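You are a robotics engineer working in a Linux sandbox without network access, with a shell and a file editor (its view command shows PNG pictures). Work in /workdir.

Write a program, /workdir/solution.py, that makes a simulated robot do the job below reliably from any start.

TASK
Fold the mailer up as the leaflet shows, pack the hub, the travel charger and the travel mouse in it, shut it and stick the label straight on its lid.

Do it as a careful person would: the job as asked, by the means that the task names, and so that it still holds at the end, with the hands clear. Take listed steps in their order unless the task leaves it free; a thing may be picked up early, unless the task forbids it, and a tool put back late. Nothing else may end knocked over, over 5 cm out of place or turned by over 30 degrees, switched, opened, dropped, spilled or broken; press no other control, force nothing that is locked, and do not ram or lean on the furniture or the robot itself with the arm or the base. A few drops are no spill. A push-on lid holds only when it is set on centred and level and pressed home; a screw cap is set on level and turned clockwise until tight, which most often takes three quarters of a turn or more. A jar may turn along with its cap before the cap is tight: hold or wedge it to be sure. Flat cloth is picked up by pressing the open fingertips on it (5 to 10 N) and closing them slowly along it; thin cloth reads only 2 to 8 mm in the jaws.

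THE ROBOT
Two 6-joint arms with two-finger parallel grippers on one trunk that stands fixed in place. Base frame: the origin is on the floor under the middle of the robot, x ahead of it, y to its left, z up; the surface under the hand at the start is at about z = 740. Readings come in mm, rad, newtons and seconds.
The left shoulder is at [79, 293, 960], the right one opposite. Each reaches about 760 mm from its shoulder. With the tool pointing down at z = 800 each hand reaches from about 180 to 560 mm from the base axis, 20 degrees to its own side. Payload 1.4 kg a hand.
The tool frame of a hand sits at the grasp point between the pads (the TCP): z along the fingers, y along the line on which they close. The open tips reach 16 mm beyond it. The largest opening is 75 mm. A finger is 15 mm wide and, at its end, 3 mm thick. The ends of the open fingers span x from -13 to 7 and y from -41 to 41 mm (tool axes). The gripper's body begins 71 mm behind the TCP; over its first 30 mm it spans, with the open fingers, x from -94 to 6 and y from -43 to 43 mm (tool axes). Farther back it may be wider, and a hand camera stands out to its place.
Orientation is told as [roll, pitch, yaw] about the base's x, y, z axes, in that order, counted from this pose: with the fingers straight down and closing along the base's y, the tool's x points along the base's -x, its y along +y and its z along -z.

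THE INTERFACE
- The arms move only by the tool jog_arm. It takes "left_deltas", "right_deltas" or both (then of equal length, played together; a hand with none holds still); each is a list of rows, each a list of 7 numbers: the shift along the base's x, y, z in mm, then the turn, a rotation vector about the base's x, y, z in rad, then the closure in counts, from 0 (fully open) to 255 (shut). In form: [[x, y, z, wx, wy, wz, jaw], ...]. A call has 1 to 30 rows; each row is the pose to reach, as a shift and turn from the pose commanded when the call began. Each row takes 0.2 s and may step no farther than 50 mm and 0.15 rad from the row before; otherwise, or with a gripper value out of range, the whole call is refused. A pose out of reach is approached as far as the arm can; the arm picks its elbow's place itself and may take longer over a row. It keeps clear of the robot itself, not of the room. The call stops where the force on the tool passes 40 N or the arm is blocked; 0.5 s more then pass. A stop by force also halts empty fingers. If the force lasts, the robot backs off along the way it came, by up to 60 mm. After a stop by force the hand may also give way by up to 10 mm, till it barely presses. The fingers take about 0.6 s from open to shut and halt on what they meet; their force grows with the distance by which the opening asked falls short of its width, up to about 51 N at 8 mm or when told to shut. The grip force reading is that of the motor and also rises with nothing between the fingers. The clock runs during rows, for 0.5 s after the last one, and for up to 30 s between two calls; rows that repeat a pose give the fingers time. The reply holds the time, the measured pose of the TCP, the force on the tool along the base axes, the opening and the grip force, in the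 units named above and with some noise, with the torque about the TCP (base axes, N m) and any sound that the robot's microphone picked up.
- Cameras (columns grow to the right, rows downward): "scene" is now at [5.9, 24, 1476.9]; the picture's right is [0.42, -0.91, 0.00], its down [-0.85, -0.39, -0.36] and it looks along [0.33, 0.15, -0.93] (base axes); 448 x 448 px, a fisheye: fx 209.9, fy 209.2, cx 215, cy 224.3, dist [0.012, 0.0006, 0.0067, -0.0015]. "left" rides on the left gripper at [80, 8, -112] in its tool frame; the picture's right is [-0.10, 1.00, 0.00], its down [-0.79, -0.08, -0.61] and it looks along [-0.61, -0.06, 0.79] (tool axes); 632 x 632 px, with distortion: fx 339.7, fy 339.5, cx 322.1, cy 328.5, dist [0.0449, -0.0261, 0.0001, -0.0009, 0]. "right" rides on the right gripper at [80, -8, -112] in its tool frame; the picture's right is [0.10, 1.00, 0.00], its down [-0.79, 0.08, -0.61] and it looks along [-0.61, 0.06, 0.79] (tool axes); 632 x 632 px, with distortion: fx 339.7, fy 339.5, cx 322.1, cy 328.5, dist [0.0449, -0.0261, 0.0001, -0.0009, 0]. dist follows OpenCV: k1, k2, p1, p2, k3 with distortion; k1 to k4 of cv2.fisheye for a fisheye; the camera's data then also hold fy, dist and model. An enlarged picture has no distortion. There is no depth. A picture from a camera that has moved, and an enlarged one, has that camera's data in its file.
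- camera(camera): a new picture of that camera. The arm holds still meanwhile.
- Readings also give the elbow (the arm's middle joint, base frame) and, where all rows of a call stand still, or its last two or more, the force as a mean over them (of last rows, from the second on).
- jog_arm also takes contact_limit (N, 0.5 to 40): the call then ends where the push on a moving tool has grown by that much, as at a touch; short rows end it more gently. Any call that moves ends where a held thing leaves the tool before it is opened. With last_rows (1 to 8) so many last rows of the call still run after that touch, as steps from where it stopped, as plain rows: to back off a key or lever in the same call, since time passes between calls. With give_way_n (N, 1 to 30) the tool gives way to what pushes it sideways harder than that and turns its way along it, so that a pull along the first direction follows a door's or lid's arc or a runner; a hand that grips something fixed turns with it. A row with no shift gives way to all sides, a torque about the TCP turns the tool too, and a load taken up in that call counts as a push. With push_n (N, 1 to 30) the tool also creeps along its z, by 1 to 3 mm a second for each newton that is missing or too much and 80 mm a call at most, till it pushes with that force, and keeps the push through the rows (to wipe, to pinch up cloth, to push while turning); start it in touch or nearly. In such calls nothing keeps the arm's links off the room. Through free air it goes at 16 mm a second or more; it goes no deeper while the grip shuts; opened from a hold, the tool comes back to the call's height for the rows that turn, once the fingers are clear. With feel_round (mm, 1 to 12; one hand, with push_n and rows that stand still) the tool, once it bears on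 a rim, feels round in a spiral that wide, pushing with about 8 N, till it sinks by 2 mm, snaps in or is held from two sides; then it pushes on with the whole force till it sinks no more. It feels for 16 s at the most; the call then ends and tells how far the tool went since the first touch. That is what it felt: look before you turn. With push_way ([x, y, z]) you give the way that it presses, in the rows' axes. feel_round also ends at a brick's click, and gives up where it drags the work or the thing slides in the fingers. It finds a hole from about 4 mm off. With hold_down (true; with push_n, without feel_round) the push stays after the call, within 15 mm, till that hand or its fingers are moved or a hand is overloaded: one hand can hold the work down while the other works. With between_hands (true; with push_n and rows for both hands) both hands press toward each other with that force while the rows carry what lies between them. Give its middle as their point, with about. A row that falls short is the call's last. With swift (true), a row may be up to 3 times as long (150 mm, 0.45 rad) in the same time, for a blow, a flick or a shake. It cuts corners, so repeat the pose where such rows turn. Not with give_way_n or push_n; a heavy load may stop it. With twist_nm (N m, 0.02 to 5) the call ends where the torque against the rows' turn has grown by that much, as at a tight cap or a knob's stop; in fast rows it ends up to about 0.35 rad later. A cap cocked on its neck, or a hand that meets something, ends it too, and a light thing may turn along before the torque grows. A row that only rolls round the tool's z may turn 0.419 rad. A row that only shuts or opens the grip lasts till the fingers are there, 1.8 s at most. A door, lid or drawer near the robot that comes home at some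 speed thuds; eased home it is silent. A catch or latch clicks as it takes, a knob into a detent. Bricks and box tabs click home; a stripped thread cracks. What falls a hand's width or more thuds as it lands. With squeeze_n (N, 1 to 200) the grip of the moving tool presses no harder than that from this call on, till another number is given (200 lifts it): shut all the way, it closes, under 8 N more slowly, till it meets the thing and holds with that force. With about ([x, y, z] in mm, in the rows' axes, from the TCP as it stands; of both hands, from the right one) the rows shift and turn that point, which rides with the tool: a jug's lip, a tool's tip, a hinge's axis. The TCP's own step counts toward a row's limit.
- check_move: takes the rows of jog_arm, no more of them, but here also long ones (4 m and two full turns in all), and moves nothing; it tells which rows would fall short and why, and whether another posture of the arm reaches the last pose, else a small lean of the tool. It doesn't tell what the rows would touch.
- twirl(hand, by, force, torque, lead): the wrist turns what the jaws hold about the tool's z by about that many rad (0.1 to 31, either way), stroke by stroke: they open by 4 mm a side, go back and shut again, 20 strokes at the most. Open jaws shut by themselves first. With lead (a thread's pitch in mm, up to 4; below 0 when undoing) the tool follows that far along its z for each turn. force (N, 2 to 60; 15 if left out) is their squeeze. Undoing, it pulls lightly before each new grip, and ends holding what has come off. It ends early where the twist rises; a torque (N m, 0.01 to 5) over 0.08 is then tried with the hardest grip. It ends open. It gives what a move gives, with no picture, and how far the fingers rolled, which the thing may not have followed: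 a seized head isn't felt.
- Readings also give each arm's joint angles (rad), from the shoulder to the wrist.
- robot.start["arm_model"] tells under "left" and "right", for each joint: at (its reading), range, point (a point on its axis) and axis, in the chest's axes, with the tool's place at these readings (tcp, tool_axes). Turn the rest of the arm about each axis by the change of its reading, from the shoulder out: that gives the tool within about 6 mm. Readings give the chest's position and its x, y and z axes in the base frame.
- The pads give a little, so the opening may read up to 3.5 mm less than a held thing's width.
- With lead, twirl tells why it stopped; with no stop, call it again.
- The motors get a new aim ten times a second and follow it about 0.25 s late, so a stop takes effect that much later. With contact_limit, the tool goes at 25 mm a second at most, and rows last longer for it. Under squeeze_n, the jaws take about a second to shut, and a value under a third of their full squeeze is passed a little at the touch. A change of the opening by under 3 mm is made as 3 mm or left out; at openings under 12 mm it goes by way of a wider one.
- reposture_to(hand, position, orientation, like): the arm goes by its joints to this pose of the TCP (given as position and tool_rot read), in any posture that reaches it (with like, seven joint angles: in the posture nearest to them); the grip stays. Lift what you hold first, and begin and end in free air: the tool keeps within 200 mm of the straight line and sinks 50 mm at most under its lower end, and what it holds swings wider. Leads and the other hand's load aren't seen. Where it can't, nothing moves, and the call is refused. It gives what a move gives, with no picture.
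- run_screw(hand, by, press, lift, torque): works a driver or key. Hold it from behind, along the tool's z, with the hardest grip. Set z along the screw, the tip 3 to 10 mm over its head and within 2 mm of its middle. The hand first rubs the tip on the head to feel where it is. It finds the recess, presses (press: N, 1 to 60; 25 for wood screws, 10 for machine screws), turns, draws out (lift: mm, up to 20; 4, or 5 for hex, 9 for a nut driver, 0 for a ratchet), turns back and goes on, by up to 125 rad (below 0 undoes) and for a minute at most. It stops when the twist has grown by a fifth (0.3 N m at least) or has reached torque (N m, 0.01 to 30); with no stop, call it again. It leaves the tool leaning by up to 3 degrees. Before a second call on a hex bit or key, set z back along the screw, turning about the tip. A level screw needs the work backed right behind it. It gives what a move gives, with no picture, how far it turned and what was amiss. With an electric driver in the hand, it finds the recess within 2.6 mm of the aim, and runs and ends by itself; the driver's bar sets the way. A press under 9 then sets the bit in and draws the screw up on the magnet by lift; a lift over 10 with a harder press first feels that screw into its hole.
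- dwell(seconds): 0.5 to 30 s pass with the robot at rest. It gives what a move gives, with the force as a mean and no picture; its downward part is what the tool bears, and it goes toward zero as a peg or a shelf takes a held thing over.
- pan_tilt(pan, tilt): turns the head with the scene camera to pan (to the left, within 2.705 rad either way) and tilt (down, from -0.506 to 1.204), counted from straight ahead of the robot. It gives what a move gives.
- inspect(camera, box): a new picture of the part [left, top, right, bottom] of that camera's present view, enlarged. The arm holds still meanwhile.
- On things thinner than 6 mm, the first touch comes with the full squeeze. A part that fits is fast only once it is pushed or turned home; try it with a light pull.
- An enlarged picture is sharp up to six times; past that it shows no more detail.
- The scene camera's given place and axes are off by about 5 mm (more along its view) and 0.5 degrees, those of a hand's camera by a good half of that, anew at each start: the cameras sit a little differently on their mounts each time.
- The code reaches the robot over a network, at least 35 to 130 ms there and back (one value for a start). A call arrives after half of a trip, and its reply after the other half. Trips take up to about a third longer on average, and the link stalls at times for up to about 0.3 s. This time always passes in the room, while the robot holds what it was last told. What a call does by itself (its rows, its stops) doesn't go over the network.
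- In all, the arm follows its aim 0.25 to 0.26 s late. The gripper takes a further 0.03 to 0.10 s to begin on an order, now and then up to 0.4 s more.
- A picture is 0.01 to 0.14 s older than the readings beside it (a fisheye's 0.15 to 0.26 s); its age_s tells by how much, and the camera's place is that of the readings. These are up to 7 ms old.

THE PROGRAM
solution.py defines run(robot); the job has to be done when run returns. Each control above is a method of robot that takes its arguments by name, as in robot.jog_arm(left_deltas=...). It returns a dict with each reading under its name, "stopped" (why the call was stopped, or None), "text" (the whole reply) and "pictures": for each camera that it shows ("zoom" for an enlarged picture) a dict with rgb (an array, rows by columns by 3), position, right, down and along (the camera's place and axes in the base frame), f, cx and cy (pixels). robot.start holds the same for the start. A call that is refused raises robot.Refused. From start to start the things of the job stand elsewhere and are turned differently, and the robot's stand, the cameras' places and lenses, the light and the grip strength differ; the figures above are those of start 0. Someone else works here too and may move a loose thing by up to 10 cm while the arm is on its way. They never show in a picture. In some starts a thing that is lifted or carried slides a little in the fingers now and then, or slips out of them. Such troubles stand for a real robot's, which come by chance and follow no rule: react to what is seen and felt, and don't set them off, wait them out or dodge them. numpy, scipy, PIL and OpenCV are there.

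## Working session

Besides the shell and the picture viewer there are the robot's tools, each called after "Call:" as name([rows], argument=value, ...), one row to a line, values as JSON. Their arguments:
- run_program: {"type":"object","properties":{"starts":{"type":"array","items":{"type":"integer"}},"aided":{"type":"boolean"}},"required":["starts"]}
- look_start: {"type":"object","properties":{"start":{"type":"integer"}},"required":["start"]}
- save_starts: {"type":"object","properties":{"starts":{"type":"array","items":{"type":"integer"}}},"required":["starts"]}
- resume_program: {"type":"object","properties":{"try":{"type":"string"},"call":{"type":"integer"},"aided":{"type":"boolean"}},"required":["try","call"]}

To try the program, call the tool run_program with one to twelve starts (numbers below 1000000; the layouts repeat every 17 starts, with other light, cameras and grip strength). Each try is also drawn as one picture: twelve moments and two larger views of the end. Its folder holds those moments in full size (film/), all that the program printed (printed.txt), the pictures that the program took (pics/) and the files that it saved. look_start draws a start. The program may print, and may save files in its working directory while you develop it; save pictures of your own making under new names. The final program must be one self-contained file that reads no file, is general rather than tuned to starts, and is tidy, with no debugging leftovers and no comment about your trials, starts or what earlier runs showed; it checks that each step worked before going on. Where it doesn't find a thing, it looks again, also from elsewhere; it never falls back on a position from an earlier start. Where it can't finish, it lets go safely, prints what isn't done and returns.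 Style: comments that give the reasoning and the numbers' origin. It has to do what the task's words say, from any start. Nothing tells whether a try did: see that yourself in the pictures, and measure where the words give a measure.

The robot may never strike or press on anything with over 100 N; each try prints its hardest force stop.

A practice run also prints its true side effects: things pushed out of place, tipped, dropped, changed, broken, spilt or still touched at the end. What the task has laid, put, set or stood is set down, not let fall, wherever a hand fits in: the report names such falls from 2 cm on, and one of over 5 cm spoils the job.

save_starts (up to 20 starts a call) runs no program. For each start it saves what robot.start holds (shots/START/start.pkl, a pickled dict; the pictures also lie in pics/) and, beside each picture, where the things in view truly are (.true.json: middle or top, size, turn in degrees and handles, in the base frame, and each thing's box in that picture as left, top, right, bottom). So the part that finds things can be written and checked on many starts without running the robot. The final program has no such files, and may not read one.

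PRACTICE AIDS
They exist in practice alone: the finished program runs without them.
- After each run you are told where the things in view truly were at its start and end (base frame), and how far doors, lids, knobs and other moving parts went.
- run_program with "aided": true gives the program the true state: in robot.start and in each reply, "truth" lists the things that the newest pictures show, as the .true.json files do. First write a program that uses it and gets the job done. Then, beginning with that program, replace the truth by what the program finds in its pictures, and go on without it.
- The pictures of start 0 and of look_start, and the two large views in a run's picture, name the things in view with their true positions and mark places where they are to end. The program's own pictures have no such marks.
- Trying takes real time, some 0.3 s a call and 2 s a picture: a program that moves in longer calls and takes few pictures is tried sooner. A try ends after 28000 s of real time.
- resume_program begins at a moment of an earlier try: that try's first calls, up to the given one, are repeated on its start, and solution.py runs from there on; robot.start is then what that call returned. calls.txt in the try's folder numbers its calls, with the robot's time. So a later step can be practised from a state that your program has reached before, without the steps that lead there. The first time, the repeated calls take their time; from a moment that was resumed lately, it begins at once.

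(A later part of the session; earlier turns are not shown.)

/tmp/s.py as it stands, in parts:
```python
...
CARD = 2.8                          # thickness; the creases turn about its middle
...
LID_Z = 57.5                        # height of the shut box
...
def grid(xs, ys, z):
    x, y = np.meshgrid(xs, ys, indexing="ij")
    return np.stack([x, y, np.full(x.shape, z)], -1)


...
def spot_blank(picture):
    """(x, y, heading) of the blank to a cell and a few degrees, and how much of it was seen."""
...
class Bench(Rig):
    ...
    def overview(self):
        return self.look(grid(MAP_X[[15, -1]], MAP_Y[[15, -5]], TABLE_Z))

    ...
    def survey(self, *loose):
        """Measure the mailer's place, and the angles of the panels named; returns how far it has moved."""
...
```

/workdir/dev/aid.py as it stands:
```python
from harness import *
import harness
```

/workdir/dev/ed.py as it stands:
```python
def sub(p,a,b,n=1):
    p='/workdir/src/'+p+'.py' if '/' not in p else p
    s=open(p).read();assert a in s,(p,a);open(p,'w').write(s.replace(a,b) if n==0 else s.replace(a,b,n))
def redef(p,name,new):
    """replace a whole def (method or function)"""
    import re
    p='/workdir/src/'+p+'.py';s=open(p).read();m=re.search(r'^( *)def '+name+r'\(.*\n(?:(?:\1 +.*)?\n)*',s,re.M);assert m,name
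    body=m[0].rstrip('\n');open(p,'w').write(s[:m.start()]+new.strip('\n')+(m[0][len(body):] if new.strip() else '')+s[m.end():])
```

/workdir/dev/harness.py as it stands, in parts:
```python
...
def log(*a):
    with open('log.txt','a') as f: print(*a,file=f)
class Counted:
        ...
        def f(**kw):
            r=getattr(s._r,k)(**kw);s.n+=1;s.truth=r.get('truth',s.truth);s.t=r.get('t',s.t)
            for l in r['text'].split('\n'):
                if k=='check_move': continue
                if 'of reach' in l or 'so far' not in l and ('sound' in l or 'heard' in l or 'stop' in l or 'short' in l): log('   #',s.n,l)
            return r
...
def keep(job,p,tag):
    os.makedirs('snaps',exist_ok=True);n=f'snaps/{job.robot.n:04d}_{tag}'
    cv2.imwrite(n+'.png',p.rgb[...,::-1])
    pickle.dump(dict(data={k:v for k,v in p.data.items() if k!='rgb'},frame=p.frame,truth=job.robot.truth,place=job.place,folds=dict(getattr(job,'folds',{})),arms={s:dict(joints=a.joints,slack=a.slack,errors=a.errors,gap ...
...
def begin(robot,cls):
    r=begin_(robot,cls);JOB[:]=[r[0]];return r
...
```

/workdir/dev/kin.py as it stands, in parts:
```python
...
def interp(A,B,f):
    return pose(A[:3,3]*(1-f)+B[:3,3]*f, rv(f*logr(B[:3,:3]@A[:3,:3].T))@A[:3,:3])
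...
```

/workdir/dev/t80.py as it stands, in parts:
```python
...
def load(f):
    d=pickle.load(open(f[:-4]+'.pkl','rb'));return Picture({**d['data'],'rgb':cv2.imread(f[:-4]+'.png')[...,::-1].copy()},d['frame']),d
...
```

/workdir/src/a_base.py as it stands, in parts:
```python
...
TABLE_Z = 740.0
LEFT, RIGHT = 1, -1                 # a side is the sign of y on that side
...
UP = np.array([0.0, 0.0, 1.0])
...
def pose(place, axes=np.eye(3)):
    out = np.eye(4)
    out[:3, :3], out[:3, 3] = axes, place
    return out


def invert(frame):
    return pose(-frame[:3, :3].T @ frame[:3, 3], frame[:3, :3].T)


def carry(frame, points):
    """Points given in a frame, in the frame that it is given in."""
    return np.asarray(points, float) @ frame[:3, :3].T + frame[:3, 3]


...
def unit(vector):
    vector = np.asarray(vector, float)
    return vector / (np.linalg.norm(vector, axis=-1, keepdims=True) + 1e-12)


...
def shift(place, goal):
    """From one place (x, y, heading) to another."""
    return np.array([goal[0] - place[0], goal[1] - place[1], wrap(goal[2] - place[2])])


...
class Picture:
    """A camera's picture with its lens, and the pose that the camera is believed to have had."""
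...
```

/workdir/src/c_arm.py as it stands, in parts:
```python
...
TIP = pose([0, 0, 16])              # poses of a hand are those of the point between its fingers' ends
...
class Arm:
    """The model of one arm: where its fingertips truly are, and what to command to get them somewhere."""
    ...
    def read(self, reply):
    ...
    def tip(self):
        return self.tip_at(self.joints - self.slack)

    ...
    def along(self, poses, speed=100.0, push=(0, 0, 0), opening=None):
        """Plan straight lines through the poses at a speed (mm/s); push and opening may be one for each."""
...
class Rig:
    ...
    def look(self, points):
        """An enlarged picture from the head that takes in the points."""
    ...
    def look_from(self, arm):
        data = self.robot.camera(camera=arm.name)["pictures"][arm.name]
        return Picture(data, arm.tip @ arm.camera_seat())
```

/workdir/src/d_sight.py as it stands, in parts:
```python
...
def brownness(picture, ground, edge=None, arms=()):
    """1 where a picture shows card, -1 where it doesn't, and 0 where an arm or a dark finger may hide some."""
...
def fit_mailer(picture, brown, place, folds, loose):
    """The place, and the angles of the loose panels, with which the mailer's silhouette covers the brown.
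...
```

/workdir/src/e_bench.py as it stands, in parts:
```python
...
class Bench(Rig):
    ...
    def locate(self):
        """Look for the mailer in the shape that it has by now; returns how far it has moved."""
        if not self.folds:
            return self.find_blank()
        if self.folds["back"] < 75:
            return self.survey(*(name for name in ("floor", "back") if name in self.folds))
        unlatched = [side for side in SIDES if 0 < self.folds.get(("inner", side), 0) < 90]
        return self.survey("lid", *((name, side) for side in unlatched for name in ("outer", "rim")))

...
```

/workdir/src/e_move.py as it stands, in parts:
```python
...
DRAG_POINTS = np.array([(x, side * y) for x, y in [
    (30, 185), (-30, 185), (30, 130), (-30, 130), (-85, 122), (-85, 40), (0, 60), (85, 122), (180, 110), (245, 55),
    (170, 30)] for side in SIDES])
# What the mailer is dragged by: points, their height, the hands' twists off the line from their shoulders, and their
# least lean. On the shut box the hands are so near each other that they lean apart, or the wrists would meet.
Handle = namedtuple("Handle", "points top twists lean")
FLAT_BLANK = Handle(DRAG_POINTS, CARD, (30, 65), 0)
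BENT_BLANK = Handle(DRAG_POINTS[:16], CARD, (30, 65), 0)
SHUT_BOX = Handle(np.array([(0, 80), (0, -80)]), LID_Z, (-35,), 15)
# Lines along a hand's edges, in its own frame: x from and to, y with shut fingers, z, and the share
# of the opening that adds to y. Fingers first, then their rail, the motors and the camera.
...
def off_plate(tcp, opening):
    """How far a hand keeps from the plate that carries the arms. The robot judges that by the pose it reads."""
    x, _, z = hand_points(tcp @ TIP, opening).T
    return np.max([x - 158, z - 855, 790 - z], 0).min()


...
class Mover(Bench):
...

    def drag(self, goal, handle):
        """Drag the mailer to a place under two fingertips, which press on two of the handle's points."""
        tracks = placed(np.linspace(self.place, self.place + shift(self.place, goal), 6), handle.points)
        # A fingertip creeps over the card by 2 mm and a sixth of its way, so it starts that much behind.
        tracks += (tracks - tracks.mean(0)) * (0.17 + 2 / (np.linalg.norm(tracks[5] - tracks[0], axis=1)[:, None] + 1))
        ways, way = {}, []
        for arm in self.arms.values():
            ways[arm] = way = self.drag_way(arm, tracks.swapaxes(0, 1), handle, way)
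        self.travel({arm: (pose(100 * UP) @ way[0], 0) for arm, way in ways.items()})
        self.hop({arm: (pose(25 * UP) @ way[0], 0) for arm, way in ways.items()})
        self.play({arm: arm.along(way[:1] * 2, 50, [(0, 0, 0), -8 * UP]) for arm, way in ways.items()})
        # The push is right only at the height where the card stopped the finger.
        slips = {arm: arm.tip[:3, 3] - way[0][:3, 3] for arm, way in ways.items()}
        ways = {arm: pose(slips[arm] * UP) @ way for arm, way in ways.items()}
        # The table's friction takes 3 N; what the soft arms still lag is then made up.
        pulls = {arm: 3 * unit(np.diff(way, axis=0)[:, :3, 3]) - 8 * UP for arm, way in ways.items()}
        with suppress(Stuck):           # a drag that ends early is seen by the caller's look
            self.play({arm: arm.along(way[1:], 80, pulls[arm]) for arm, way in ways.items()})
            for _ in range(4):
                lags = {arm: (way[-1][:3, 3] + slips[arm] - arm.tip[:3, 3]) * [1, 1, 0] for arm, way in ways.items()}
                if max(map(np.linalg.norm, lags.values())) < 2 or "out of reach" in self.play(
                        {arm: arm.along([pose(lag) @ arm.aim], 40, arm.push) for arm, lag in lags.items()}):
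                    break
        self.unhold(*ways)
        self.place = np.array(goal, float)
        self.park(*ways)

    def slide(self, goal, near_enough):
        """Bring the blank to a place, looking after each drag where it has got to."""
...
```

```bash
cd /workdir && sed -n '250,290p' runs/127_start155/calls.txt | tr '\n' ';'; echo; grep -h 'passed its limit' runs/1[01][0-9]_start*/log.txt | wc -l; ls -d runs/1[01][0-9]_start* | wc -l; for f in $(grep -l 'passed its limit' runs/1[01][0-9]_start*/log.txt); do echo $f; grep -B2 -A1 'passed its limit' $f | cut -c1-170; done | head -90
```

```text
250 319.8 s jog_arm;251 319.9 s inspect;252 320.1 s check_move;253 320.3 s check_move;254 324.5 s jog_arm;255 325.9 s jog_arm;256 327.0 s jog_arm;257 328.1 s jog_arm;258 329.9 s jog_arm;259 333.6 s jog_arm;260 335.3 s jog_arm;261 336.8 s jog_arm;262 338.4 s jog_arm;263 339.2 s jog_arm;264 340.8 s jog_arm;265 341.6 s reposture_to;266 342.5 s reposture_to;267 343.6 s jog_arm;268 344.6 s jog_arm;269 347.5 s jog_arm;270 347.6 s inspect;271 347.9 s check_move;272 348.0 s check_move;273 351.7 s jog_arm;274 353.1 s jog_arm;275 354.2 s jog_arm;276 355.3 s jog_arm;277 357.2 s jog_arm;278 361.3 s jog_arm;279 362.9 s jog_arm;280 364.0 s jog_arm;281 365.1 s jog_arm;282 366.0 s jog_arm;283 367.2 s jog_arm;284 368.1 s reposture_to;285 369.6 s jog_arm;286 370.6 s jog_arm;287 373.5 s jog_arm;288 373.6 s inspect;289 373.8 s check_move;290 374.0 s check_move;
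14
85
runs/102_start115/log.txt
CHECKPOINT making room 102_start115 200
--- 2 opening the blank [200] t=200.0
   # 208 stopped in row 2 (right hand): the force on the tool passed its limit at 62 N (the readings are from after the stop); the commanded pose is now the measured one
   # 211 stopped in row 2 (right hand): the force on the tool passed its limit at 50 N (the readings are from after the stop); the commanded pose is now the measured one
[217] dragged [318.5  -5.1   9.2] [291.5 -10.    0. ]
runs/105_start107/log.txt
   # 272 left hand out of reach, approached as far as the arm can: row 1 (row 1: the arm would meet the robot's body; short by 5.0 mm and 0.017 rad)
   # 273 left hand out of reach, approached as far as the arm can: row 3 (row 3: the arm would meet the robot's body; short by 7.0 mm and 0.035 rad)
   # 273 stopped in row 3 (left hand): the force on the tool passed its limit at 55 N (the readings are from after the stop); the commanded pose is now the measured one
[279] dragged [295.3  57.1  -0.7] [228.5 -10.    0. ]
runs/105_start110/log.txt
   # 248 right hand out of reach, approached as far as the arm can: row 1 (row 1: the arm would meet the robot's body; short by 14.0 mm and 0.052 rad)
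   # 249 right hand out of reach, approached as far as the arm can: row 1 (row 1: the arm would meet the robot's body; short by 12.0 mm and 0.052 rad)
   # 250 stopped in row 2 (right hand): the force on the tool passed its limit at 47 N (the readings are from after the stop); the commanded pose is now the measured one
[256] dragged [234.5  -8.8   3.3] [236.5 -10.    0. ]
runs/107_start114/log.txt
CHECKPOINT making room 107_start114 233
--- 2 opening the blank [233] t=273.8
   # 242 stopped in row 7 (left hand): the force on the tool passed its limit at 40 N (the readings are from after the stop); the commanded pose is now the measured one
[252] dragged [326.5 -68.6 -11.1] [203.  10.   0.]
runs/107_start122/log.txt
[593] trouble the lid doesn't stay shut: box 366,27,741 h6 B=90 F~90 LBe=90 LFe=90 Li=98 Lo=90 Lt=81 Lw=91 lid=81 tuck=97 | l off [ 0.2 -1.  -0.5] F [2 0 0] g74.7 | r off
[599] survey [361.5  29.5   5.8] err[ 1.4  0.  -0.6] 0.98 lid:82 | box 366,27,741 h6 B~90 F~90 LBe=90 LFe=90 Li=98 Lo=90 Lt=81 Lw=91 RFe=90 Rt=81
   # 601 stopped in row 16 (left hand): the force on the tool passed its limit at 43 N (the readings are from after the stop); the commanded pose is now the measured one
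   # 604 stopped in row 3 (left hand): the force on the tool passed its limit at 47 N (the readings are from after the stop); the commanded pose is now the measured one
[609] trouble a move ended early (stopped in row 3 (left hand): the force on the tool passed its limit at 47 N): box 363,27,741 h7 B=91 F=90 LBe=90 LFe=90 Li=98 Lo=90 Lt=
[615] survey [358.   29.    7.4] err[ 0.9 -0.5  0. ] 0.97 lid:82 | box 363,27,741 h7 B~91 F~89 LBe=90 LFe=90 Li=98 Lo=90 Lt=81 Lw=91 RFe=90 Rt=81
   # 617 stopped in row 15 (left hand): the force on the tool passed its limit at 43 N (the readings are from after the stop); the commanded pose is now the measured one
   # 620 stopped in row 3 (left hand): the force on the tool passed its limit at 42 N (the readings are from after the stop); the commanded pose is now the measured one
EXC Stuck('a move ended early (stopped in row 3 (left hand): the force on the tool passed its limit at 42 N)') [('sol', 5), ('har', 147), ('e_m', 129), ('i_j', 101), ('g_
[625] exc: box 359,22,741 h9 B=91 F=90 LBe=90 LFe=90 Li=98 Lo=90 Lt=81 Lw=91 lid=80 tuck=98
runs/107_start129/log.txt
[136] dragged [ 422.9 -120.    98.1] [336.5 -10.    0. ]
[151] dragged [387.2 -97.2  69.8] [336.5 -10.    0. ]
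   # 159 stopped in row 11 (left hand): the force on the tool passed its limit at 41 N (the readings are from after the stop); the commanded pose is now the measured one
   # 162 stopped in row 3 (left hand): the force on the tool passed its limit at 42 N (the readings are from after the stop); the commanded pose is now the measured one
[168] dragged [352.4 -70.3  42.4] [336.5 -10.    0. ]
runs/110_start134/log.txt
[267] note tight left [355.8  23.7] [221.8   8.8] 30
[282] dragged [374.6 -64.1 -86.7] [233.5 -10.    0. ]
   # 293 stopped in row 2 (left hand): the force on the tool passed its limit at 41 N (the readings are from after the stop); the commanded pose is now the measured one
[300] dragged [319.4 -37.1 -58.9] [233.5 -10.    0. ]
```

```bash
cd /workdir && cat > solution.py <<'EOF'
import sys;sys.path.insert(0,'/workdir/dev')
from aid import *
class J(Job):
    watch=False
    def play(s,plans,**k):
        try: return super().play(plans,**k)
        finally:
            if s.watch and any(a.push[2]<-3 for a in s.arms.values()):
                log('     ',s.robot.n,*[f'{a.name[0]} {a.tip[:3,3]-TABLE_Z*UP} off {(a.tip-a.aim)[:3,3]} F{a.force.round()} plate {off_plate(a.reading,0):.0f} dq {np.round(100*(a.joints-a.goal))}' for a in s.arms.values()])
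                if s.robot.n in range(259,268): keep(s,s.look_from(s.arms[LEFT]),'l');keep(s,s.look(grid([150,500],[-200,400],TABLE_Z)),'h')
    def drag(s,*a):
        s.watch=True;super().drag(*a);s.watch=False
@safe
def run(robot):
    j,_=begin(robot,J)
    j.slide(j.stations.opening,[6,12,3])
EOF
```

```text
(no output)
```

Call:
resume_program(try="127_start155", call=235, aided=true)

```text
start 155: the program ran to its end; ended at 369 s after 54 calls; force stops 0; side effects: none; picture: runs/130_start155/film.png
truly, at the start (base frame, mm): mailer middle [435.0, 22.0, 741.0], turned 164.0 degrees; hub middle [351.0, 223.0, 748.0], turned -82.0 degrees; mailer inside top [434.0, 18.0, 743.0], turned 164.0 degrees; travel charger middle [322.0, -296.0, 751.0], turned -152.0 degrees; travel mouse middle [535.0, 248.0, 752.0], turned -135.0 degrees; label middle [488.0, -443.0, 815.0], turned -71.0 degrees; mailer right front ear middle [337.0, 136.0, 741.0], turned to -0.0 degrees (shut 90.0, open 0.0); mailer tuck flap middle [367.0, -217.0, 741.0], turned to -0.0 degrees (shut 90.0, open 0.0); mailer right outer wall middle [308.0, 57.0, 741.0], turned to -0.0 degrees (shut 90.0, open 0.0); mailer right wall top middle [277.0, 66.0, 741.0], turned to 0.0 degrees (shut 90.0, open 0.0); mailer right inner wall middle [247.0, 74.0, 741.0], turned to 0.0 degrees (shut 90.0, open 0.0); mailer lid middle [389.0, -141.0, 741.0], turned to -0.0 degrees (shut 90.0, open 0.0); mailer right lid wing middle [280.0, -111.0, 741.0], turned to 0.0 degrees (shut 90.0, open 0.0); mailer right back ear middle [292.0, -25.0, 741.0], turned to 0.0 degrees (shut 90.0, open 0.0); mailer front wall middle [458.0, 103.0, 741.0], turned to 0.0 degrees (shut 90.0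, open 0.0); mailer left lid wing middle [497.0, -172.0, 741.0], turned to 0.0 degrees (shut 90.0, open 0.0)
truly, at the end (base frame, mm): mailer middle [244.0, -6.0, 742.0], turned -92.0 degrees; hub middle [425.0, 346.0, 748.0], turned -32.0 degrees; mailer inside top [248.0, -6.0, 743.0], turned -92.0 degrees; travel charger middle [287.0, -383.0, 751.0], turned -151.0 degrees; travel mouse middle [551.0, 261.0, 752.0], turned -95.0 degrees; label middle [488.0, -443.0, 815.0], turned -71.0 degrees; orange clip caddy middle [290.0, 350.0, 759.0], turned -84.0 degrees; mailer right inner wall middle [237.0, -201.0, 742.0], turned to 0.0 degrees (shut 90.0, open 0.0); label feeder middle [524.0, -431.0, 777.0], turned -71.0 degrees; mailer left inner wall middle [252.0, 189.0, 742.0], turned to 0.2 degrees (shut 90.0, open 0.0); mailer right wall top middle [238.0, -169.0, 742.0], turned to -0.0 degrees (shut 90.0, open 0.0); mailer left wall top middle [251.0, 158.0, 742.0], turned to -0.2 degrees (shut 90.0, open 0.0); mailer right outer wall middle [239.0, -137.0, 742.0], turned to 0.0 degrees (shut 90.0, open 0.0); mailer right back ear middle [323.0, -134.0, 742.0], turned to 0.0 degrees (shut 90.0, open 0.0); mailer left outer wall middle [249.0, 126.0, 742.0], turned to 0.0 degrees (shut 90.0, open 0.0); mailer right front ear middle [156.0, -127.0, 742.0], turned to 0.1 degrees (shut 90.0, open 0.0)
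truly, parts that move: mailer right front ear turns from 90 (shut) to 0 (open) degrees: -0 at the start, -0 to 0.1 on the way, 0.1 at the end; mailer tuck flap turns from 90 (shut) to 0 (open) degrees: -0 at the start, -0 to -0 on the way, 0 at the end; mailer right outer wall turns from 90 (shut) to 0 (open) degrees: -0 at the start, -0 to -0 on the way, 0 at the end; mailer right wall top turns from 90 (shut) to 0 (open) degrees: 0 at the start, 0 to 0 on the way, -0 at the end; mailer right inner wall turns from 90 (shut) to 0 (open) degrees: 0 at the start, 0 to 0 on the way, 0 at the end; mailer lid turns from 90 (shut) to 0 (open) degrees: -0 at the start, -0 to -0 on the way, 0 at the end; mailer right lid wing turns from 90 (shut) to 0 (open) degrees: 0 at the start, 0 to 0.1 on the way, 0 at the end; mailer right back ear turns from 90 (shut) to 0 (open) degrees: 0 at the start, 0 to 0 on the way, 0 at the end
```

```bash
cd /workdir && cut -c1-260 runs/130_start155/log.txt; ls runs/130_start155/snaps | grep png
```

```text
RESUMED /workdir/ck/127_start155_235_t296.9.pkl 296.9
      241 l [507.1  91.4   1.7] off [-0.9  1.  -3.3] F[-4.  1. 13.] plate 239 dq [-0.  1.  1. -1. -0.  1.] r [ 306.8 -194.8    0.9] off [-1.  -0.3 -1.9] F[-0.  0. 10.] plate 56 dq [ 0.  1.  0. -1.  0.  0.]
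      242 l [401.1 109.8  -1.7] off [ 42.  -10.8  -1.1] F[ 8. -2. 16.] plate 156 dq [ -1.   0.  -1. -14.   5.  -4.] r [ 380.3 -225.3    1.4] off [-18.4   0.2   0.5] F[-6. -1.  7.] plate 138 dq [ 1. -0.  1.  5. -1.  1.]
      243 l [360.1 114.5  -1. ] off [ 43.8 -17.9  -0.5] F[ 9. -4. 14.] plate 115 dq [ -1.   0.  -2. -15.   4.  -4.] r [ 398.5 -223.3    0.7] off [-17.7   2.7  -0.1] F[-5.  2. 10.] plate 156 dq [ 0. -0.  2.  4. -3.  1.]
      244 l [357.2 117.   -1.1] off [ 42.7 -22.5  -0.5] F[ 8. -5. 15.] plate 111 dq [ -0.  -0.  -1. -17.   3.  -2.] r [ 398.4 -223.6    0.5] off [-17.1   4.9  -0.4] F[-3.  3. 13.] plate 156 dq [ 1.  0.  1.  4. -3.  1.]
      245 l [357.3 117.8  -0.9] off [ 41.7 -26.3  -0.4] F[ 9. -5. 15.] plate 112 dq [  0.  -0.  -1. -17.   1.  -2.] r [ 398.5 -223.8    0.6] off [-16.4   7.   -0.3] F[-2.  3. 12.] plate 156 dq [ 1.  0.  0.  5. -4.  2.]
      246 l [357.1 118.5  -1.3] off [ 40.5 -29.3  -0.7] F[ 8. -7. 18.] plate 112 dq [  0.  -0.  -1. -17.  -1.  -1.] r [ 398.4 -224.     0.5] off [-15.8   8.8  -0.4] F[-1.  4. 14.] plate 156 dq [ 1.  0.  0.  4. -5.  2.]
[250] dragged [374.9  26.3 -76.4] [239.5 -10.    0. ]
      256 l [488.2 135.2   1.9] off [-1.2  0.7 -2.5] F[-3.  0.  9.] plate 226 dq [ 0.  0.  0. -0.  0.  0.] r [ 302.4 -172.7    1. ] off [-1.  -0.3 -1.8] F[1. 0. 9.] plate 59 dq [-0.  1.  0. -0. -0. -0.]
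      257 l [316.8 156.4  -1. ] off [38.5 -5.9 -1.3] F[10.  0. 20.] plate 67 dq [ -0.   0.  -0. -13.   8.  -4.] r [ 373.7 -182.8    0.8] off [-10.1  -2.2  -0.2] F[-1. -1. 14.] plate 135 dq [ 0.  1. -0.  4. -1.  1.]
      258 l [284.6 153.7  -0.6] off [ 45.9 -15.3  -0.9] F[10. -2. 17.] plate 32 dq [ -0.   0.  -1. -16.   8.  -4.] r [ 381.8 -178.3    0.7] off [-11.    0.6  -0.3] F[-3.  1. 14.] plate 144 dq [ 0.  1. -0.  4. -2.  1.]
      259 l [281.9 155.3  -0.7] off [ 50.5 -23.   -1. ] F[ 9. -4. 19.] plate 26 dq [  0.  -0.  -1. -20.   7.  -3.] r [ 382.  -178.5    0.6] off [-11.8   3.1  -0.4] F[-3.  1. 14.] plate 144 dq [ 0.  1. -0.  4. -3.  2.]
      262 l [279.8 157.5  -0.9] off [ 53.2 -28.5  -1.2] F[11. -5. 17.] plate 23 dq [ -0.   0.  -1. -22.   5.  -2.] r [ 382.1 -178.7    0.4] off [-12.4   5.4  -0.6] F[-1.  2. 15.] plate 144 dq [ 1.  1. -1.  4. -3.  2.]
      265 l [278.6 159.4  -1.7] off [ 54.6 -32.2  -2. ] F[10. -6. 18.] plate 21 dq [  0.   1.  -1. -23.   4.  -2.] r [ 382.2 -178.9    0.3] off [-12.9   7.4  -0.7] F[-2.  4. 15.] plate 145 dq [ 1.  1. -1.  4. -4.  2.]
[271] dragged [306.9  15.4 -36.9] [239.5 -10.    0. ]
      278 l [456.7 141.7   1.7] off [-0.5 -0.2 -2. ] F[ 0. -1.  8.] plate 207 dq [ 0.  1. -0. -0.  0.  0.] r [ 298.1 -131.2    0.9] off [-0.3  1.1 -1.9] F[-1.  0. 11.] plate 67 dq [ 1.  1.  0. -1.  0.  0.]
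      279 l [290.2 168.5  -0.4] off [36.8 -8.3 -1.1] F[ 8. -1. 16.] plate 42 dq [ -0.   1.  -1. -12.   7.  -4.] r [ 316.6 -130.     1.1] off [-10.5   0.8   0.2] F[-1. -0. 11.] plate 91 dq [ 1.  0. -0.  3. -3.  1.]
      280 l [253.5 167.   -0.1] off [ 37.4 -18.   -0.9] F[ 9. -2. 15.] plate 8 dq [  1.   0.  -2. -13.   6.  -2.] r [ 322.6 -126.9    0.9] off [-14.7   3.7  -0. ] F[-3.  1. 12.] plate 99 dq [ 1.  0.  0.  3. -5.  2.]
      281 l [253.4 168.3  -0.6] off [ 37.8 -26.4  -1.3] F[ 8. -5. 20.] plate 7 dq [  1.   0.  -2. -15.   3.  -0.] r [ 322.8 -127.3    0.9] off [-18.7   6.2   0.1] F[-7.  1.  8.] plate 101 dq [ 1.  0.  0.  4. -6.  3.]
      282 l [252.9 169.   -0.7] off [ 37.8 -34.   -1.5] F[ 8. -6. 19.] plate 7 dq [  2.   0.  -2. -17.  -0.   1.] r [ 323.2 -127.5    0.8] off [-22.2   8.5  -0.1] F[-7.  1. 10.] plate 103 dq [ 1.  0.  0.  5. -8.  3.]
      283 l [253.1 170.5  -1.1] off [ 38.1 -40.2  -1.9] F[ 6. -9. 18.] plate 7 dq [  2.   0.  -2. -18.  -3.   2.] r [ 328.4 -128.5    1.1] off [-20.7   9.8   0.2] F[-5. -0.  8.] plate 107 dq [ 1.  0.  0.  4. -8.  3.]
   # 284 left hand out of reach, approached as far as the arm can: row 1 (row 1: the arm would meet the robot's body; short by 9.0 mm and 0.035 rad)
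[289] dragged [244.6  -4.2  -2.4] [239.5 -10.    0. ]
0260_l.png
0261_h.png
0263_l.png
0264_h.png
0266_l.png
0267_h.png
```

```bash
cd /workdir && cat > dev/t40.py <<'EOF'
import sys;sys.path.insert(0,'/workdir/dev')
from harness import *
from multiprocessing import Pool
def one(f):
    d=pickle.load(open(f,'rb'))
    if 'floor' not in d['folds'] or 'lid' in d['folds']: return None
    rgb=cv2.imread(f[:-3]+'png')[...,::-1].copy()
    p=Picture({**d['data'],'rgb':rgb},d['frame'])
    t0=time.process_time();pl,seen=spot_blank(p);dt=time.process_time()-t0
    m=[t for t in d['truth'] or [] if t['name']=='mailer']
    if not m: return None
    tr=np.r_[m[0]['centre'][:2],m[0]['yaw']+90]
    return f,np.round(shift(tr,pl)),round(float(seen),2),np.round(tr),round(dt,1)
if __name__=='__main__':
    fs=[f for r in list(range(105,130)) for f in glob.glob(f'runs/{r}_start*/snaps/*survey.pkl')]
    with Pool(6) as P: R=[r for r in P.map(one,fs) if r]
    E=np.array([r[1] for r in R]);S=np.array([r[2] for r in R])
    print(len(R),np.percentile(abs(E),[50,95,100],axis=0),np.percentile(S,[0,5,50]).tolist(),R[0][4])
    for r in R:
        if abs(r[1]).max()>20 or r[2]<.45: print(r)
EOF
nproc; OMP_NUM_THREADS=1 timeout 550 python dev/t40.py 2>&1 | tail -30
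```

```text
2
 [27.7  8.   2. ]
 [37.  13.   2. ]] [0.65, 0.78, 0.91] 0.1
('runs/105_start114/snaps/0274_survey.pkl', array([29., -5.,  0.]), 0.7, array([203.,   5.,   0.]), 0.1)
('runs/105_start110/snaps/0291_survey.pkl', array([28., -3.,  1.]), 0.79, array([236.,  -9.,   2.]), 0.1)
('runs/105_start111/snaps/0241_survey.pkl', array([37.,  5.,  0.]), 0.79, array([239., -13.,   0.]), 0.1)
('runs/105_start107/snaps/0314_survey.pkl', array([23., -4.,  0.]), 0.8, array([241.,  -8.,   0.]), 0.1)
('runs/107_start133/snaps/0230_survey.pkl', array([36., -8., -1.]), 0.79, array([240., -36.,   1.]), 0.1)
('runs/107_start124/snaps/0451_survey.pkl', array([23., -3.,  0.]), 0.79, array([237.,  -5.,  -3.]), 0.1)
('runs/107_start110/snaps/0293_survey.pkl', array([30.,  1., -1.]), 0.79, array([238.,  -9.,   1.]), 0.1)
('runs/110_start127/snaps/0308_survey.pkl', array([25.,  5., -1.]), 0.78, array([239., -13.,   1.]), 0.1)
('runs/110_start134/snaps/0372_survey.pkl', array([21.,  5., -2.]), 0.79, array([235., -17.,  -1.]), 0.1)
('runs/110_start114/snaps/0303_survey.pkl', array([25., -2., -1.]), 0.79, array([235., -14.,  -2.]), 0.1)
('runs/110_start114/snaps/0287_survey.pkl', array([28., -8.,  0.]), 0.71, array([204., -16.,   0.]), 0.1)
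('runs/110_start148/snaps/0351_survey.pkl', array([23., -8., -1.]), 0.73, array([ 209., -128.,    1.]), 0.1)
('runs/110_start141/snaps/0316_survey.pkl', array([31.,  0., -2.]), 0.79, array([237.,  -8.,  -1.]), 0.1)
('runs/117_start128/snaps/0271_survey.pkl', array([31., -2.,  0.]), 0.8, array([241., -10.,   0.]), 0.1)
('runs/117_start150/snaps/0202_survey.pkl', array([31.,  6., -1.]), 0.78, array([237., -38.,   1.]), 0.1)
('runs/117_start147/snaps/0190_survey.pkl', array([24., -3.,  1.]), 0.87, array([280., -13.,   2.]), 0.1)
('runs/117_start138/snaps/0323_survey.pkl', array([24.,  0., -1.]), 0.79, array([240.,  -8.,   1.]), 0.1)
('runs/117_start139/snaps/0340_survey.pkl', array([27., -1.,  2.]), 0.79, array([237., -15.,   1.]), 0.1)
('runs/117_start136/snaps/0200_survey.pkl', array([27., -3.,  2.]), 0.79, array([237.,  -1.,   1.]), 0.1)
('runs/127_start165/snaps/0320_survey.pkl', array([24.,  7., -1.]), 0.79, array([240., -27.,   1.]), 0.1)
('runs/127_start165/snaps/0307_survey.pkl', array([33.,  4., -1.]), 0.68, array([199., -24.,   1.]), 0.1)
('runs/127_start182/snaps/0351_survey.pkl', array([22., -2.,  0.]), 0.73, array([210., -10.,   0.]), 0.1)
('runs/127_start182/snaps/0367_survey.pkl', array([25.,  0.,  0.]), 0.79, array([239., -20.,   0.]), 0.1)
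('runs/129_start155/snaps/0304_survey.pkl', array([33., -2.,  1.]), 0.79, array([239., -10.,  -1.]), 0.1)
('runs/129_start138/snaps/0313_survey.pkl', array([22., -4.,  1.]), 0.79, array([238.,  -8.,   2.]), 0.1)
('runs/129_start128/snaps/0264_survey.pkl', array([30., -6.,  0.]), 0.8, array([242., -10.,   0.]), 0.1)
('runs/129_start144/snaps/0258_survey.pkl', array([23., -6.,  1.]), 0.78, array([237.,  -6.,   2.]), 0.1)
('runs/129_start124/snaps/0376_survey.pkl', array([23.,  0., -1.]), 0.79, array([237.,  -8.,  -2.]), 0.1)
```

```bash
cd /workdir && cat > dev/t41.py <<'EOF'
import sys;sys.path.insert(0,'/workdir/dev')
from harness import *
from multiprocessing import Pool
def one(f):
    d=pickle.load(open(f,'rb'))
    if 'floor' not in d['folds'] or 'lid' in d['folds']: return None
    run=f.split('/')[1];c=sorted(glob.glob(f'ck/*_{run.split("_")[1]}_*.pkl'),key=os.path.getmtime)
    if not c: return None
    job,_=pickle.load(open(c[-1],'rb'))
    rgb=cv2.imread(f[:-3]+'png')[...,::-1].copy()
    p=Picture({**d['data'],'rgb':rgb},d['frame'])
    pl,seen=spot_blank(p)
    m=[t for t in d['truth'] or [] if t['name']=='mailer']
    if not m: return None
    tr=np.r_[m[0]['centre'][:2],m[0]['yaw']+90]
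    if abs(shift(tr,pl)).max()<15 and 'start172' not in f: return None
    br=brownness(p,job.ground,job.edge)
    a,fo,cov=fit_mailer(p,br,pl,{'floor':4,'back':14},('floor','back'))
    return f[5:-11],np.round(shift(tr,pl)),np.round(shift(tr,a)),round(float(cov),2),np.round(shift(tr,d['place']))
if __name__=='__main__':
    fs=[f for r in list(range(110,130)) for f in glob.glob(f'runs/{r}_start*/snaps/*survey.pkl')]
    with Pool(2) as P: R=[r for r in P.map(one,fs) if r]
    for r in R: print(*r)
EOF
OMP_NUM_THREADS=1 timeout 550 python dev/t41.py 2>&1 | tail -50
```

```text
110_start127/snaps/0308 [25.  5. -1.] [-8.  0. -0.] 0.99 [-7. -0. -0.]
110_start134/snaps/0372 [21.  5. -2.] [-6.  4. -0.] 0.99 [-6.  3. -0.]
110_start114/snaps/0303 [25. -2. -1.] [-2. -5.  0.] 0.99 [-2. -5.  0.]
110_start114/snaps/0287 [28. -8.  0.] [-1. -6.  0.] 0.99 [-1. -4. -0.]
110_start148/snaps/0351 [23. -8. -1.] [-10.  -2.   0.] 0.99 [-9. -3.  1.]
110_start141/snaps/0316 [31.  0. -2.] [ 0. -4.  0.] 0.99 [ 0. -4. -0.]
117_start128/snaps/0271 [31. -2.  0.] [-1. -3.  0.] 0.99 [-1. -3.  0.]
117_start150/snaps/0202 [31.  6. -1.] [-0.  4. -0.] 0.99 [-1.  4. -0.]
117_start147/snaps/0190 [24. -3.  1.] [ 2. -2.  0.] 0.99 [ 3. -3.  0.]
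117_start138/snaps/0323 [24.  0. -1.] [-7. -3. -0.] 0.99 [-8. -2. -0.]
117_start139/snaps/0340 [27. -1.  2.] [-2.  4.  0.] 0.99 [-2.  4.  0.]
117_start136/snaps/0200 [27. -3.  2.] [-2. -3.  0.] 0.99 [-3. -3.  0.]
127_start165/snaps/0320 [24.  7. -1.] [ 2.  4. -0.] 0.99 [ 2.  4. -0.]
127_start165/snaps/0307 [33.  4. -1.] [ 2.  5. -1.] 0.99 [ 2.  4. -0.]
127_start182/snaps/0351 [22. -2.  0.] [-8. -2.  0.] 0.99 [-8. -1. -0.]
127_start182/snaps/0367 [25.  0.  0.] [-8. -0.  0.] 0.99 [-7.  0. -0.]
127_start172/snaps/0466 [-4.  4.  2.] [-6.  2. -0.] 0.99 [-79. -52. 121.]
127_start172/snaps/0357 [0. 5. 0.] [-4.  4.  0.] 0.99 [-42. -73. 116.]
127_start172/snaps/0289 [-8.  2.  0.] [-9.  2.  0.] 0.99 [-8.  2.  0.]
127_start172/snaps/0306 [12.  2.  1.] [-6.  2.  0.] 0.99 [ 63. -46. 116.]
127_start172/snaps/0373 [-1.  4.  0.] [-6.  3.  0.] 0.99 [-74. -49. 117.]
127_start172/snaps/0389 [ 1.  3. -1.] [-4.  3.  1.] 0.99 [-76. -44. 118.]
127_start172/snaps/0436 [-1.  5. -1.] [-4.  3.  0.] 0.99 [-78. -46. 119.]
127_start172/snaps/0323 [ 0.  4. -1.] [-7.  4.  0.] 0.99 [ 22. -73. 113.]
127_start172/snaps/0341 [-5.  4.  1.] [-8.  2.  1.] 0.99 [ -4. -85. 118.]
127_start172/snaps/0324 [ 0.  4. -1.] [-6.  4. -0.] 0.99 [ 18. -74. 113.]
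127_start172/snaps/0406 [-4.  1.  1.] [-6.  3. -0.] 0.99 [-78. -58. 121.]
127_start172/snaps/0325 [ 0.  4. -1.] [-7.  4.  0.] 0.99 [ 22. -74. 113.]
127_start172/snaps/0307 [12. -2.  1.] [-6.  2. -0.] 0.99 [ 62. -48. 117.]
127_start172/snaps/0453 [-2.  5.  2.] [-6.  2.  0.] 0.99 [-76. -51. 119.]
127_start172/snaps/0422 [-1.  4. -1.] [-4.  4.  1.] 0.99 [-81. -38. 119.]
127_start172/snaps/0308 [16. -2.  1.] [-6.  2.  0.] 0.99 [ 65. -47. 117.]
129_start155/snaps/0304 [33. -2.  1.] [-0.  0.  0.] 0.99 [-1.  1. -0.]
129_start138/snaps/0313 [22. -4.  1.] [-6. -2. -1.] 0.99 [-7. -2. -0.]
129_start172/snaps/0317 [-7.  4. -1.] [-9.  2.  0.] 0.99 [-9.  2. -0.]
129_start128/snaps/0264 [30. -6.  0.] [-2. -3. -0.] 0.99 [-2. -3. -0.]
129_start144/snaps/0258 [23. -6.  1.] [-5. -5. -0.] 0.99 [-5. -5. -0.]
129_start124/snaps/0376 [23.  0. -1.] [-5. -2.  1.] 0.99 [-4. -2.  1.]
```

```bash
cd /workdir && sed -n 135,232p src/f_fold.py; sed -n 140,176p src/h_label.py; grep -n "def shift" -A4 src/*.py
```

```text
        # The wall stays steep in the jaws while the floor goes back down, so the crease between them bends.
        steps = [(at(38, back, tilt - back, CARD / 2), 90 - tilt, 0)
                 for back, tilt in [(50, 72), (33, 82), (16, 95), (0, 110)]]
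        self.lead(arm, FORWARD, axes, steps, 70, np.outer([1, 2, 3, 4], -UP))
        self.folds = {**self.folds, "front": 80}
        # The wrist turns no farther, so the outer finger alone pushes on.
        steps = [(at(reach, 0, front), lean, opening) for reach, front, lean, opening in [
            (39, 110, -20, 10), (41, 112, -18, 24), (43, 122, -12, 24), (43, 132, -10, 24), (43, 142, -10, 24)]]
        self.lead(arm, FORWARD, axes, steps, 40, [(3, 0, -3), (5, 0, -2.5), (5, 0, -3), (4.5, 0, -4), (4.5, 0, -8)])
        # It must rest at 85 degrees or more, or its ears keep the side walls from latching. Beyond 136 degrees
        # they bear on the flat side walls, which takes this much force, counted from where the finger truly is.
        for push in [(7, 0, -14), (10, 0, -20), (11, 0, -23)]:
            self.move(arm, [pose(-self.lag(arm) * UP) @ arm.aim], 40, self.in_room(push))
            trace(self, "over", arm)
        self.rest(9)
        self.lead(arm, FORWARD, axes, [(at(42, 5, 110), 5, 40), (at(35, 10, 60), 18, 75)])
        trace(self, "free", arm)

    def hold_side(self, arm):
        """Hold the blank down by the end of a side wall, out of the way of the back wall's ear."""
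        self.hold(arm, (10, arm.side * 198), mirrored(arm.side, 45, 34, 90), height=30)

    def raise_lid(self, arm):
        """Bend the back crease further by lifting the floor, then put the floor down: the lid now hangs in the air."""
        holder, axes, y = self.arms[-arm.side], mirrored(arm.side, 90), arm.side * WORK_Y

        def floor(back, depth, lean):
            return hook(folded("floor", [-FLOOR_X, y, 0], {"back": back}, "back"), FORWARD, back, depth, lean, 75)

        def wall(back, front, depth=CARD / 2):
            return folded("front", [-FLOOR_X - 35, y, depth], {"back": back, "front": front}, "back")
        steps = [((-72, y, 90), 10, 75), ((-72, y, 50), 18, 75), ((-68.5, y, 4), 20, 75)]
        self.lead(arm, FORWARD, axes, steps, 110)
        angles = (10, 25, 40, 55, 68)
        self.lead(arm, FORWARD, axes, [floor(back, 14, 20) for back in angles], 100,
                  [across(FORWARD, back, 1.5) for back in angles])
        self.rest(4)
        trace(self, "cranked", arm)
        self.lead(arm, FORWARD, axes, [floor(30, 10, 15), (wall(30, 75, -25), -12, 60)], 100)
        self.lead(arm, FORWARD, axes, [(wall(30, 74), -14, 0)] * 3)
        trace(self, "gripped", arm)
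        self.expect(self.has_card(arm), "the front wall isn't in the jaws")
        aside = self.spot([60, holder.side * 190, 90], mirrored(holder.side, 60, 25, 90))
        self.move(holder, [holder.tip, pose(25 * UP) @ holder.tip, aside], 150)
        self.lead(arm, FORWARD, axes, [(wall(15, 80), -5, 0), (wall(0, 85), 5, 0)], 40, [(0, 0, 0), -3 * UP])
        self.folds = {"front": 85, "back": 22}
        self.hold_side(holder)
        self.lead(arm, FORWARD, axes, [(wall(0, 85, -15), 5, 30), (wall(0, 85, -15) + 60 * UP, 5, 30)], 120)
        trace(self, "lid up", arm)

    def crease_back(self, arm):
        """Sweep the lid's end up and over. The back crease has the longest lever, so it is the one that gives."""
        def steps(*angles):
            return [under_tuck(arm.side, *pair) for pair in angles]
        beside, axes = under_tuck(arm.side, 14, 0, -22)
        self.stroke(arm, [((0, arm.side * 150, 150), mirrored(arm.side, 20, 30, 70)),
                          (beside + [-10, arm.side * 25, 80], axes), (beside, axes), *steps((14, 0))], 170)
        self.stroke(arm, steps((30, 3), (45, 8), (60, 12), (75, 15), (90, 16)), 150)
        self.stroke(arm, steps((107, 17), (124, 18), (139, 18)), 130, across(-FORWARD, 140, 1.2))
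        self.rest(8)
        trace(self, "back over", arm)
        self.folds = {"front": 85, "back": 82, "lid": 6}
        self.stroke(arm, steps((120, 14), (100, 9), (80, 3), (68, 0), (68, 0, -50)), 170)

    def raise_walls(self, side):
        """Step 2 of the leaflet, or what is left of it, with the hand of one side at work."""
        arm, holder = self.arms[side], self.arms[-side]
        self.stand_by(holder, arm)
        if "floor" in self.folds or not self.folds:     # the blank still rests on its lid
            self.hold(holder, (95, -side * 42), mirrored(-side, 60, 48, 110), height=50)
            if "front" not in self.folds:
                self.crease_front(arm)
            self.raise_lid(arm)
        else:
            self.hold_side(holder)
        self.crease_back(arm)
        self.unhold(holder)
        self.stand_by(arm, holder)
        self.survey("lid")
        self.expect(self.folds["lid"] > -15, "the back wall doesn't stand")

    # ------------------------------------------------------------ holding the mailer by a wall

    def take_along(self, arm, grip, goal):
        """Slide the mailer to a place by the wall that a hand grips, and press it on the table there."""
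        for last in (False, False, True):
            self.move(arm, [grip], 80, -10 * UP)        # the table's friction then holds against 5 N
            self.survey("lid")
            start, held, way = self.place, invert(self.box) @ grip, shift(self.place, goal)
            if last or np.all(abs(way) < [6, 6, 3]):
                break
            self.place = start + way
            if way[1] * arm.side < -10:                 # the other hand makes room for the wing that comes toward it
                self.stand_by(self.arms[-arm.side])
            self.move(arm, [on_table(*(start + share * way)) @ held for share in np.linspace(0, 1, 5)], 80)
            grip = arm.aim
        self.expect(np.linalg.norm(self.lag(arm)[:2]) < 11, "something holds the mailer back")

            with suppress(Stuck):
                if self.rehearse(lambda job: job.peel(grip), self.place)[0] < 60:
                    cost, place, _ = self.station(lambda job: (job.lay(grip), job.pin(), job.press_on()), BOX_SHAPE,
                                                  self.place, np.r_[[self.place], LABEL_STATIONS])
                    if cost < 300:
                        return grip, place
        raise Stuck("the label is out of reach")

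    def turn_box(self):
        """Drag the shut box by its lid till the label can be laid on it. Returns the grip for that."""
        for _ in range(5):
            grip, place = self.label_grip()
            trace(self, "note", grip, place)
            if np.all(abs(shift(self.place, place)) < [10, 12, 4]):
                return grip
            self.drag(place, SHUT_BOX)
            self.survey()
        raise Stuck("the box doesn't slide to where the label can be laid on it")

    def stick_label(self):
        """Fetch the label, unless it is on the lid already, and press it on."""
        self.park(*self.arms.values())
        self.survey()
        grip = None
        if self.label_on_lid() is None:
            self.seek("label")
            grip = self.turn_box()
        self.stand_by(self.arms[LEFT])
        if grip:
            self.peel(grip)
            self.lay(grip)
            self.pin()
        self.press_on()
        self.park(*self.arms.values())
        self.survey()
        place = self.label_on_lid()
        self.expect(place is not None and abs(place[2]) < 5, "the label isn't straight on the lid")
src/a_base.py:116:def shift(place, goal):
src/a_base.py-117-    """From one place (x, y, heading) to another."""
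src/a_base.py-118-    return np.array([goal[0] - place[0], goal[1] - place[1], wrap(goal[2] - place[2])])
src/a_base.py-119-
src/a_base.py-120-
```

```bash
cd /workdir && python - <<'EOF'
import sys;sys.path.insert(0,'dev')
from ed import *
sub('e_bench','''        if self.folds["back"] < 75:
            return self.survey(*(name for name in ("floor", "back") if name in self.folds))
''','''        if "front" not in self.folds:
            # Still nearly flat, it is sought all over the table: begun far off, a fit may settle on it turned round.
            before, (place, seen) = self.place, spot_blank(self.overview())
            self.place = place if seen > 0.5 else before
            self.survey("floor", "back")
            return np.linalg.norm(shift(before, self.place) * [1, 1, 2])
        if self.folds["back"] < 75:
            return self.survey(*(name for name in ("floor", "back") if name in self.folds))
''')
sub('e_move','''# What the mailer is dragged by: points, their height, the hands' twists off the line from their shoulders, and their
# least lean. On the shut box the hands are so near each other that they lean apart, or the wrists would meet.
Handle = namedtuple("Handle", "points top twists lean")
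FLAT_BLANK = Handle(DRAG_POINTS, CARD, (30, 65), 0)
BENT_BLANK = Handle(DRAG_POINTS[:16], CARD, (30, 65), 0)
SHUT_BOX = Handle(np.array([(0, 80), (0, -80)]), LID_Z, (-35,), 15)
''','''# What the mailer is dragged by: points, their height, the hands' twists off the line from their shoulders, their least
# lean and hardest push. On the shut box the hands are so near each other that they lean apart, or the wrists would meet.
Handle = namedtuple("Handle", "points top twists lean push")
FLAT_BLANK = Handle(DRAG_POINTS, CARD, (30, 65), 0, 13)
BENT_BLANK = Handle(DRAG_POINTS[:16], CARD, (30, 65), 0, 13)
SHUT_BOX = Handle(np.array([(0, 80), (0, -80)]), LID_Z, (-35,), 15, 10)
''')
sub('e_move','''        self.play({arm: arm.along(way[:1] * 2, 50, [(0, 0, 0), -8 * UP]) for arm, way in ways.items()})
''','''        # A fingertip that goes ahead of its wrist digs in by itself. One that trails it has to press harder.
        ahead = {arm: unit((way[5] - way[0])[:3, 3]) @ way[3][:3, :3] @ -WRIST for arm, way in ways.items()}
        pushes = {arm: -np.interp(ahead[arm], [-20, 20], [handle.push, 8]) * UP for arm in ways}
        self.play({arm: arm.along(way[:1] * 2, 50, [(0, 0, 0), pushes[arm]]) for arm, way in ways.items()})
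''')
sub('e_move','''        # The table's friction takes 3 N; what the soft arms still lag is then made up.
        pulls = {arm: 3 * unit(np.diff(way, axis=0)[:, :3, 3]) - 8 * UP for arm, way in ways.items()}
        with suppress(Stuck):           # a drag that ends early is seen by the caller's look
            self.play({arm: arm.along(way[1:], 80, pulls[arm]) for arm, way in ways.items()})
            for _ in range(4):
                lags = {arm: (way[-1][:3, 3] + slips[arm] - arm.tip[:3, 3]) * [1, 1, 0] for arm, way in ways.items()}
                if max(map(np.linalg.norm, lags.values())) < 2 or "out of reach" in self.play(
                        {arm: arm.along([pose(lag) @ arm.aim], 40, arm.push) for arm, lag in lags.items()}):
                    break
''','''        # The table's friction takes 3 N at least.
        pulls = {arm: 3 * unit(np.diff(way, axis=0)[:, :3, 3]) + pushes[arm] for arm, way in ways.items()}
        with suppress(Stuck):           # a drag that ends early is seen by the caller's look
            if "out of reach" not in self.play({arm: arm.along(way[1:], 80, pulls[arm]) for arm, way in ways.items()}):
                self.catch_up({arm: way[-1][:3, 3] + slips[arm] for arm, way in ways.items()})
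''')
sub('e_move','''    def drag(self, goal, handle):
''','''    def catch_up(self, ends):
        """Make up what the two soft arms lag behind the places {arm: place} to which they drag the mailer."""
        for _ in range(3):
            lags = np.array([(end - arm.tip[:3, 3]) * [1, 1, 0] for arm, end in ends.items()])
            # The card doesn't stretch, so that part is left out with which the hands would only strain against each other.
            line = unit(np.subtract(*ends.values()) * [1, 1, 0])
            lags -= np.outer((lags - lags.mean(0)) @ line, line)
            if np.linalg.norm(lags, axis=1).max() < 4 or "out of reach" in self.play(
                    {arm: arm.along([pose(lag) @ arm.aim], 40, arm.push) for arm, lag in zip(ends, lags)}):
                return

    def drag(self, goal, handle):
''')
EOF
python - <<'EOF'
import sys;sys.path.insert(0,'/workdir/dev')
import pickle,glob,numpy as np
for f in sorted(glob.glob('/workdir/src/[a-d]*.py')): exec(open(f).read())
a=Arm(pickle.load(open('/workdir/shots/0/start.pkl','rb')),LEFT)
print(carry(invert(a.tool@TIP),a.points).round())
EOF
```

```text
[[ 294.  122.   22.]
 [ 275.  115.  -19.]
 [ 192.   87. -268.]
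 [ -44.    1. -256.]
 [ -81.  -14. -182.]
 [ -44.    0. -147.]]
```

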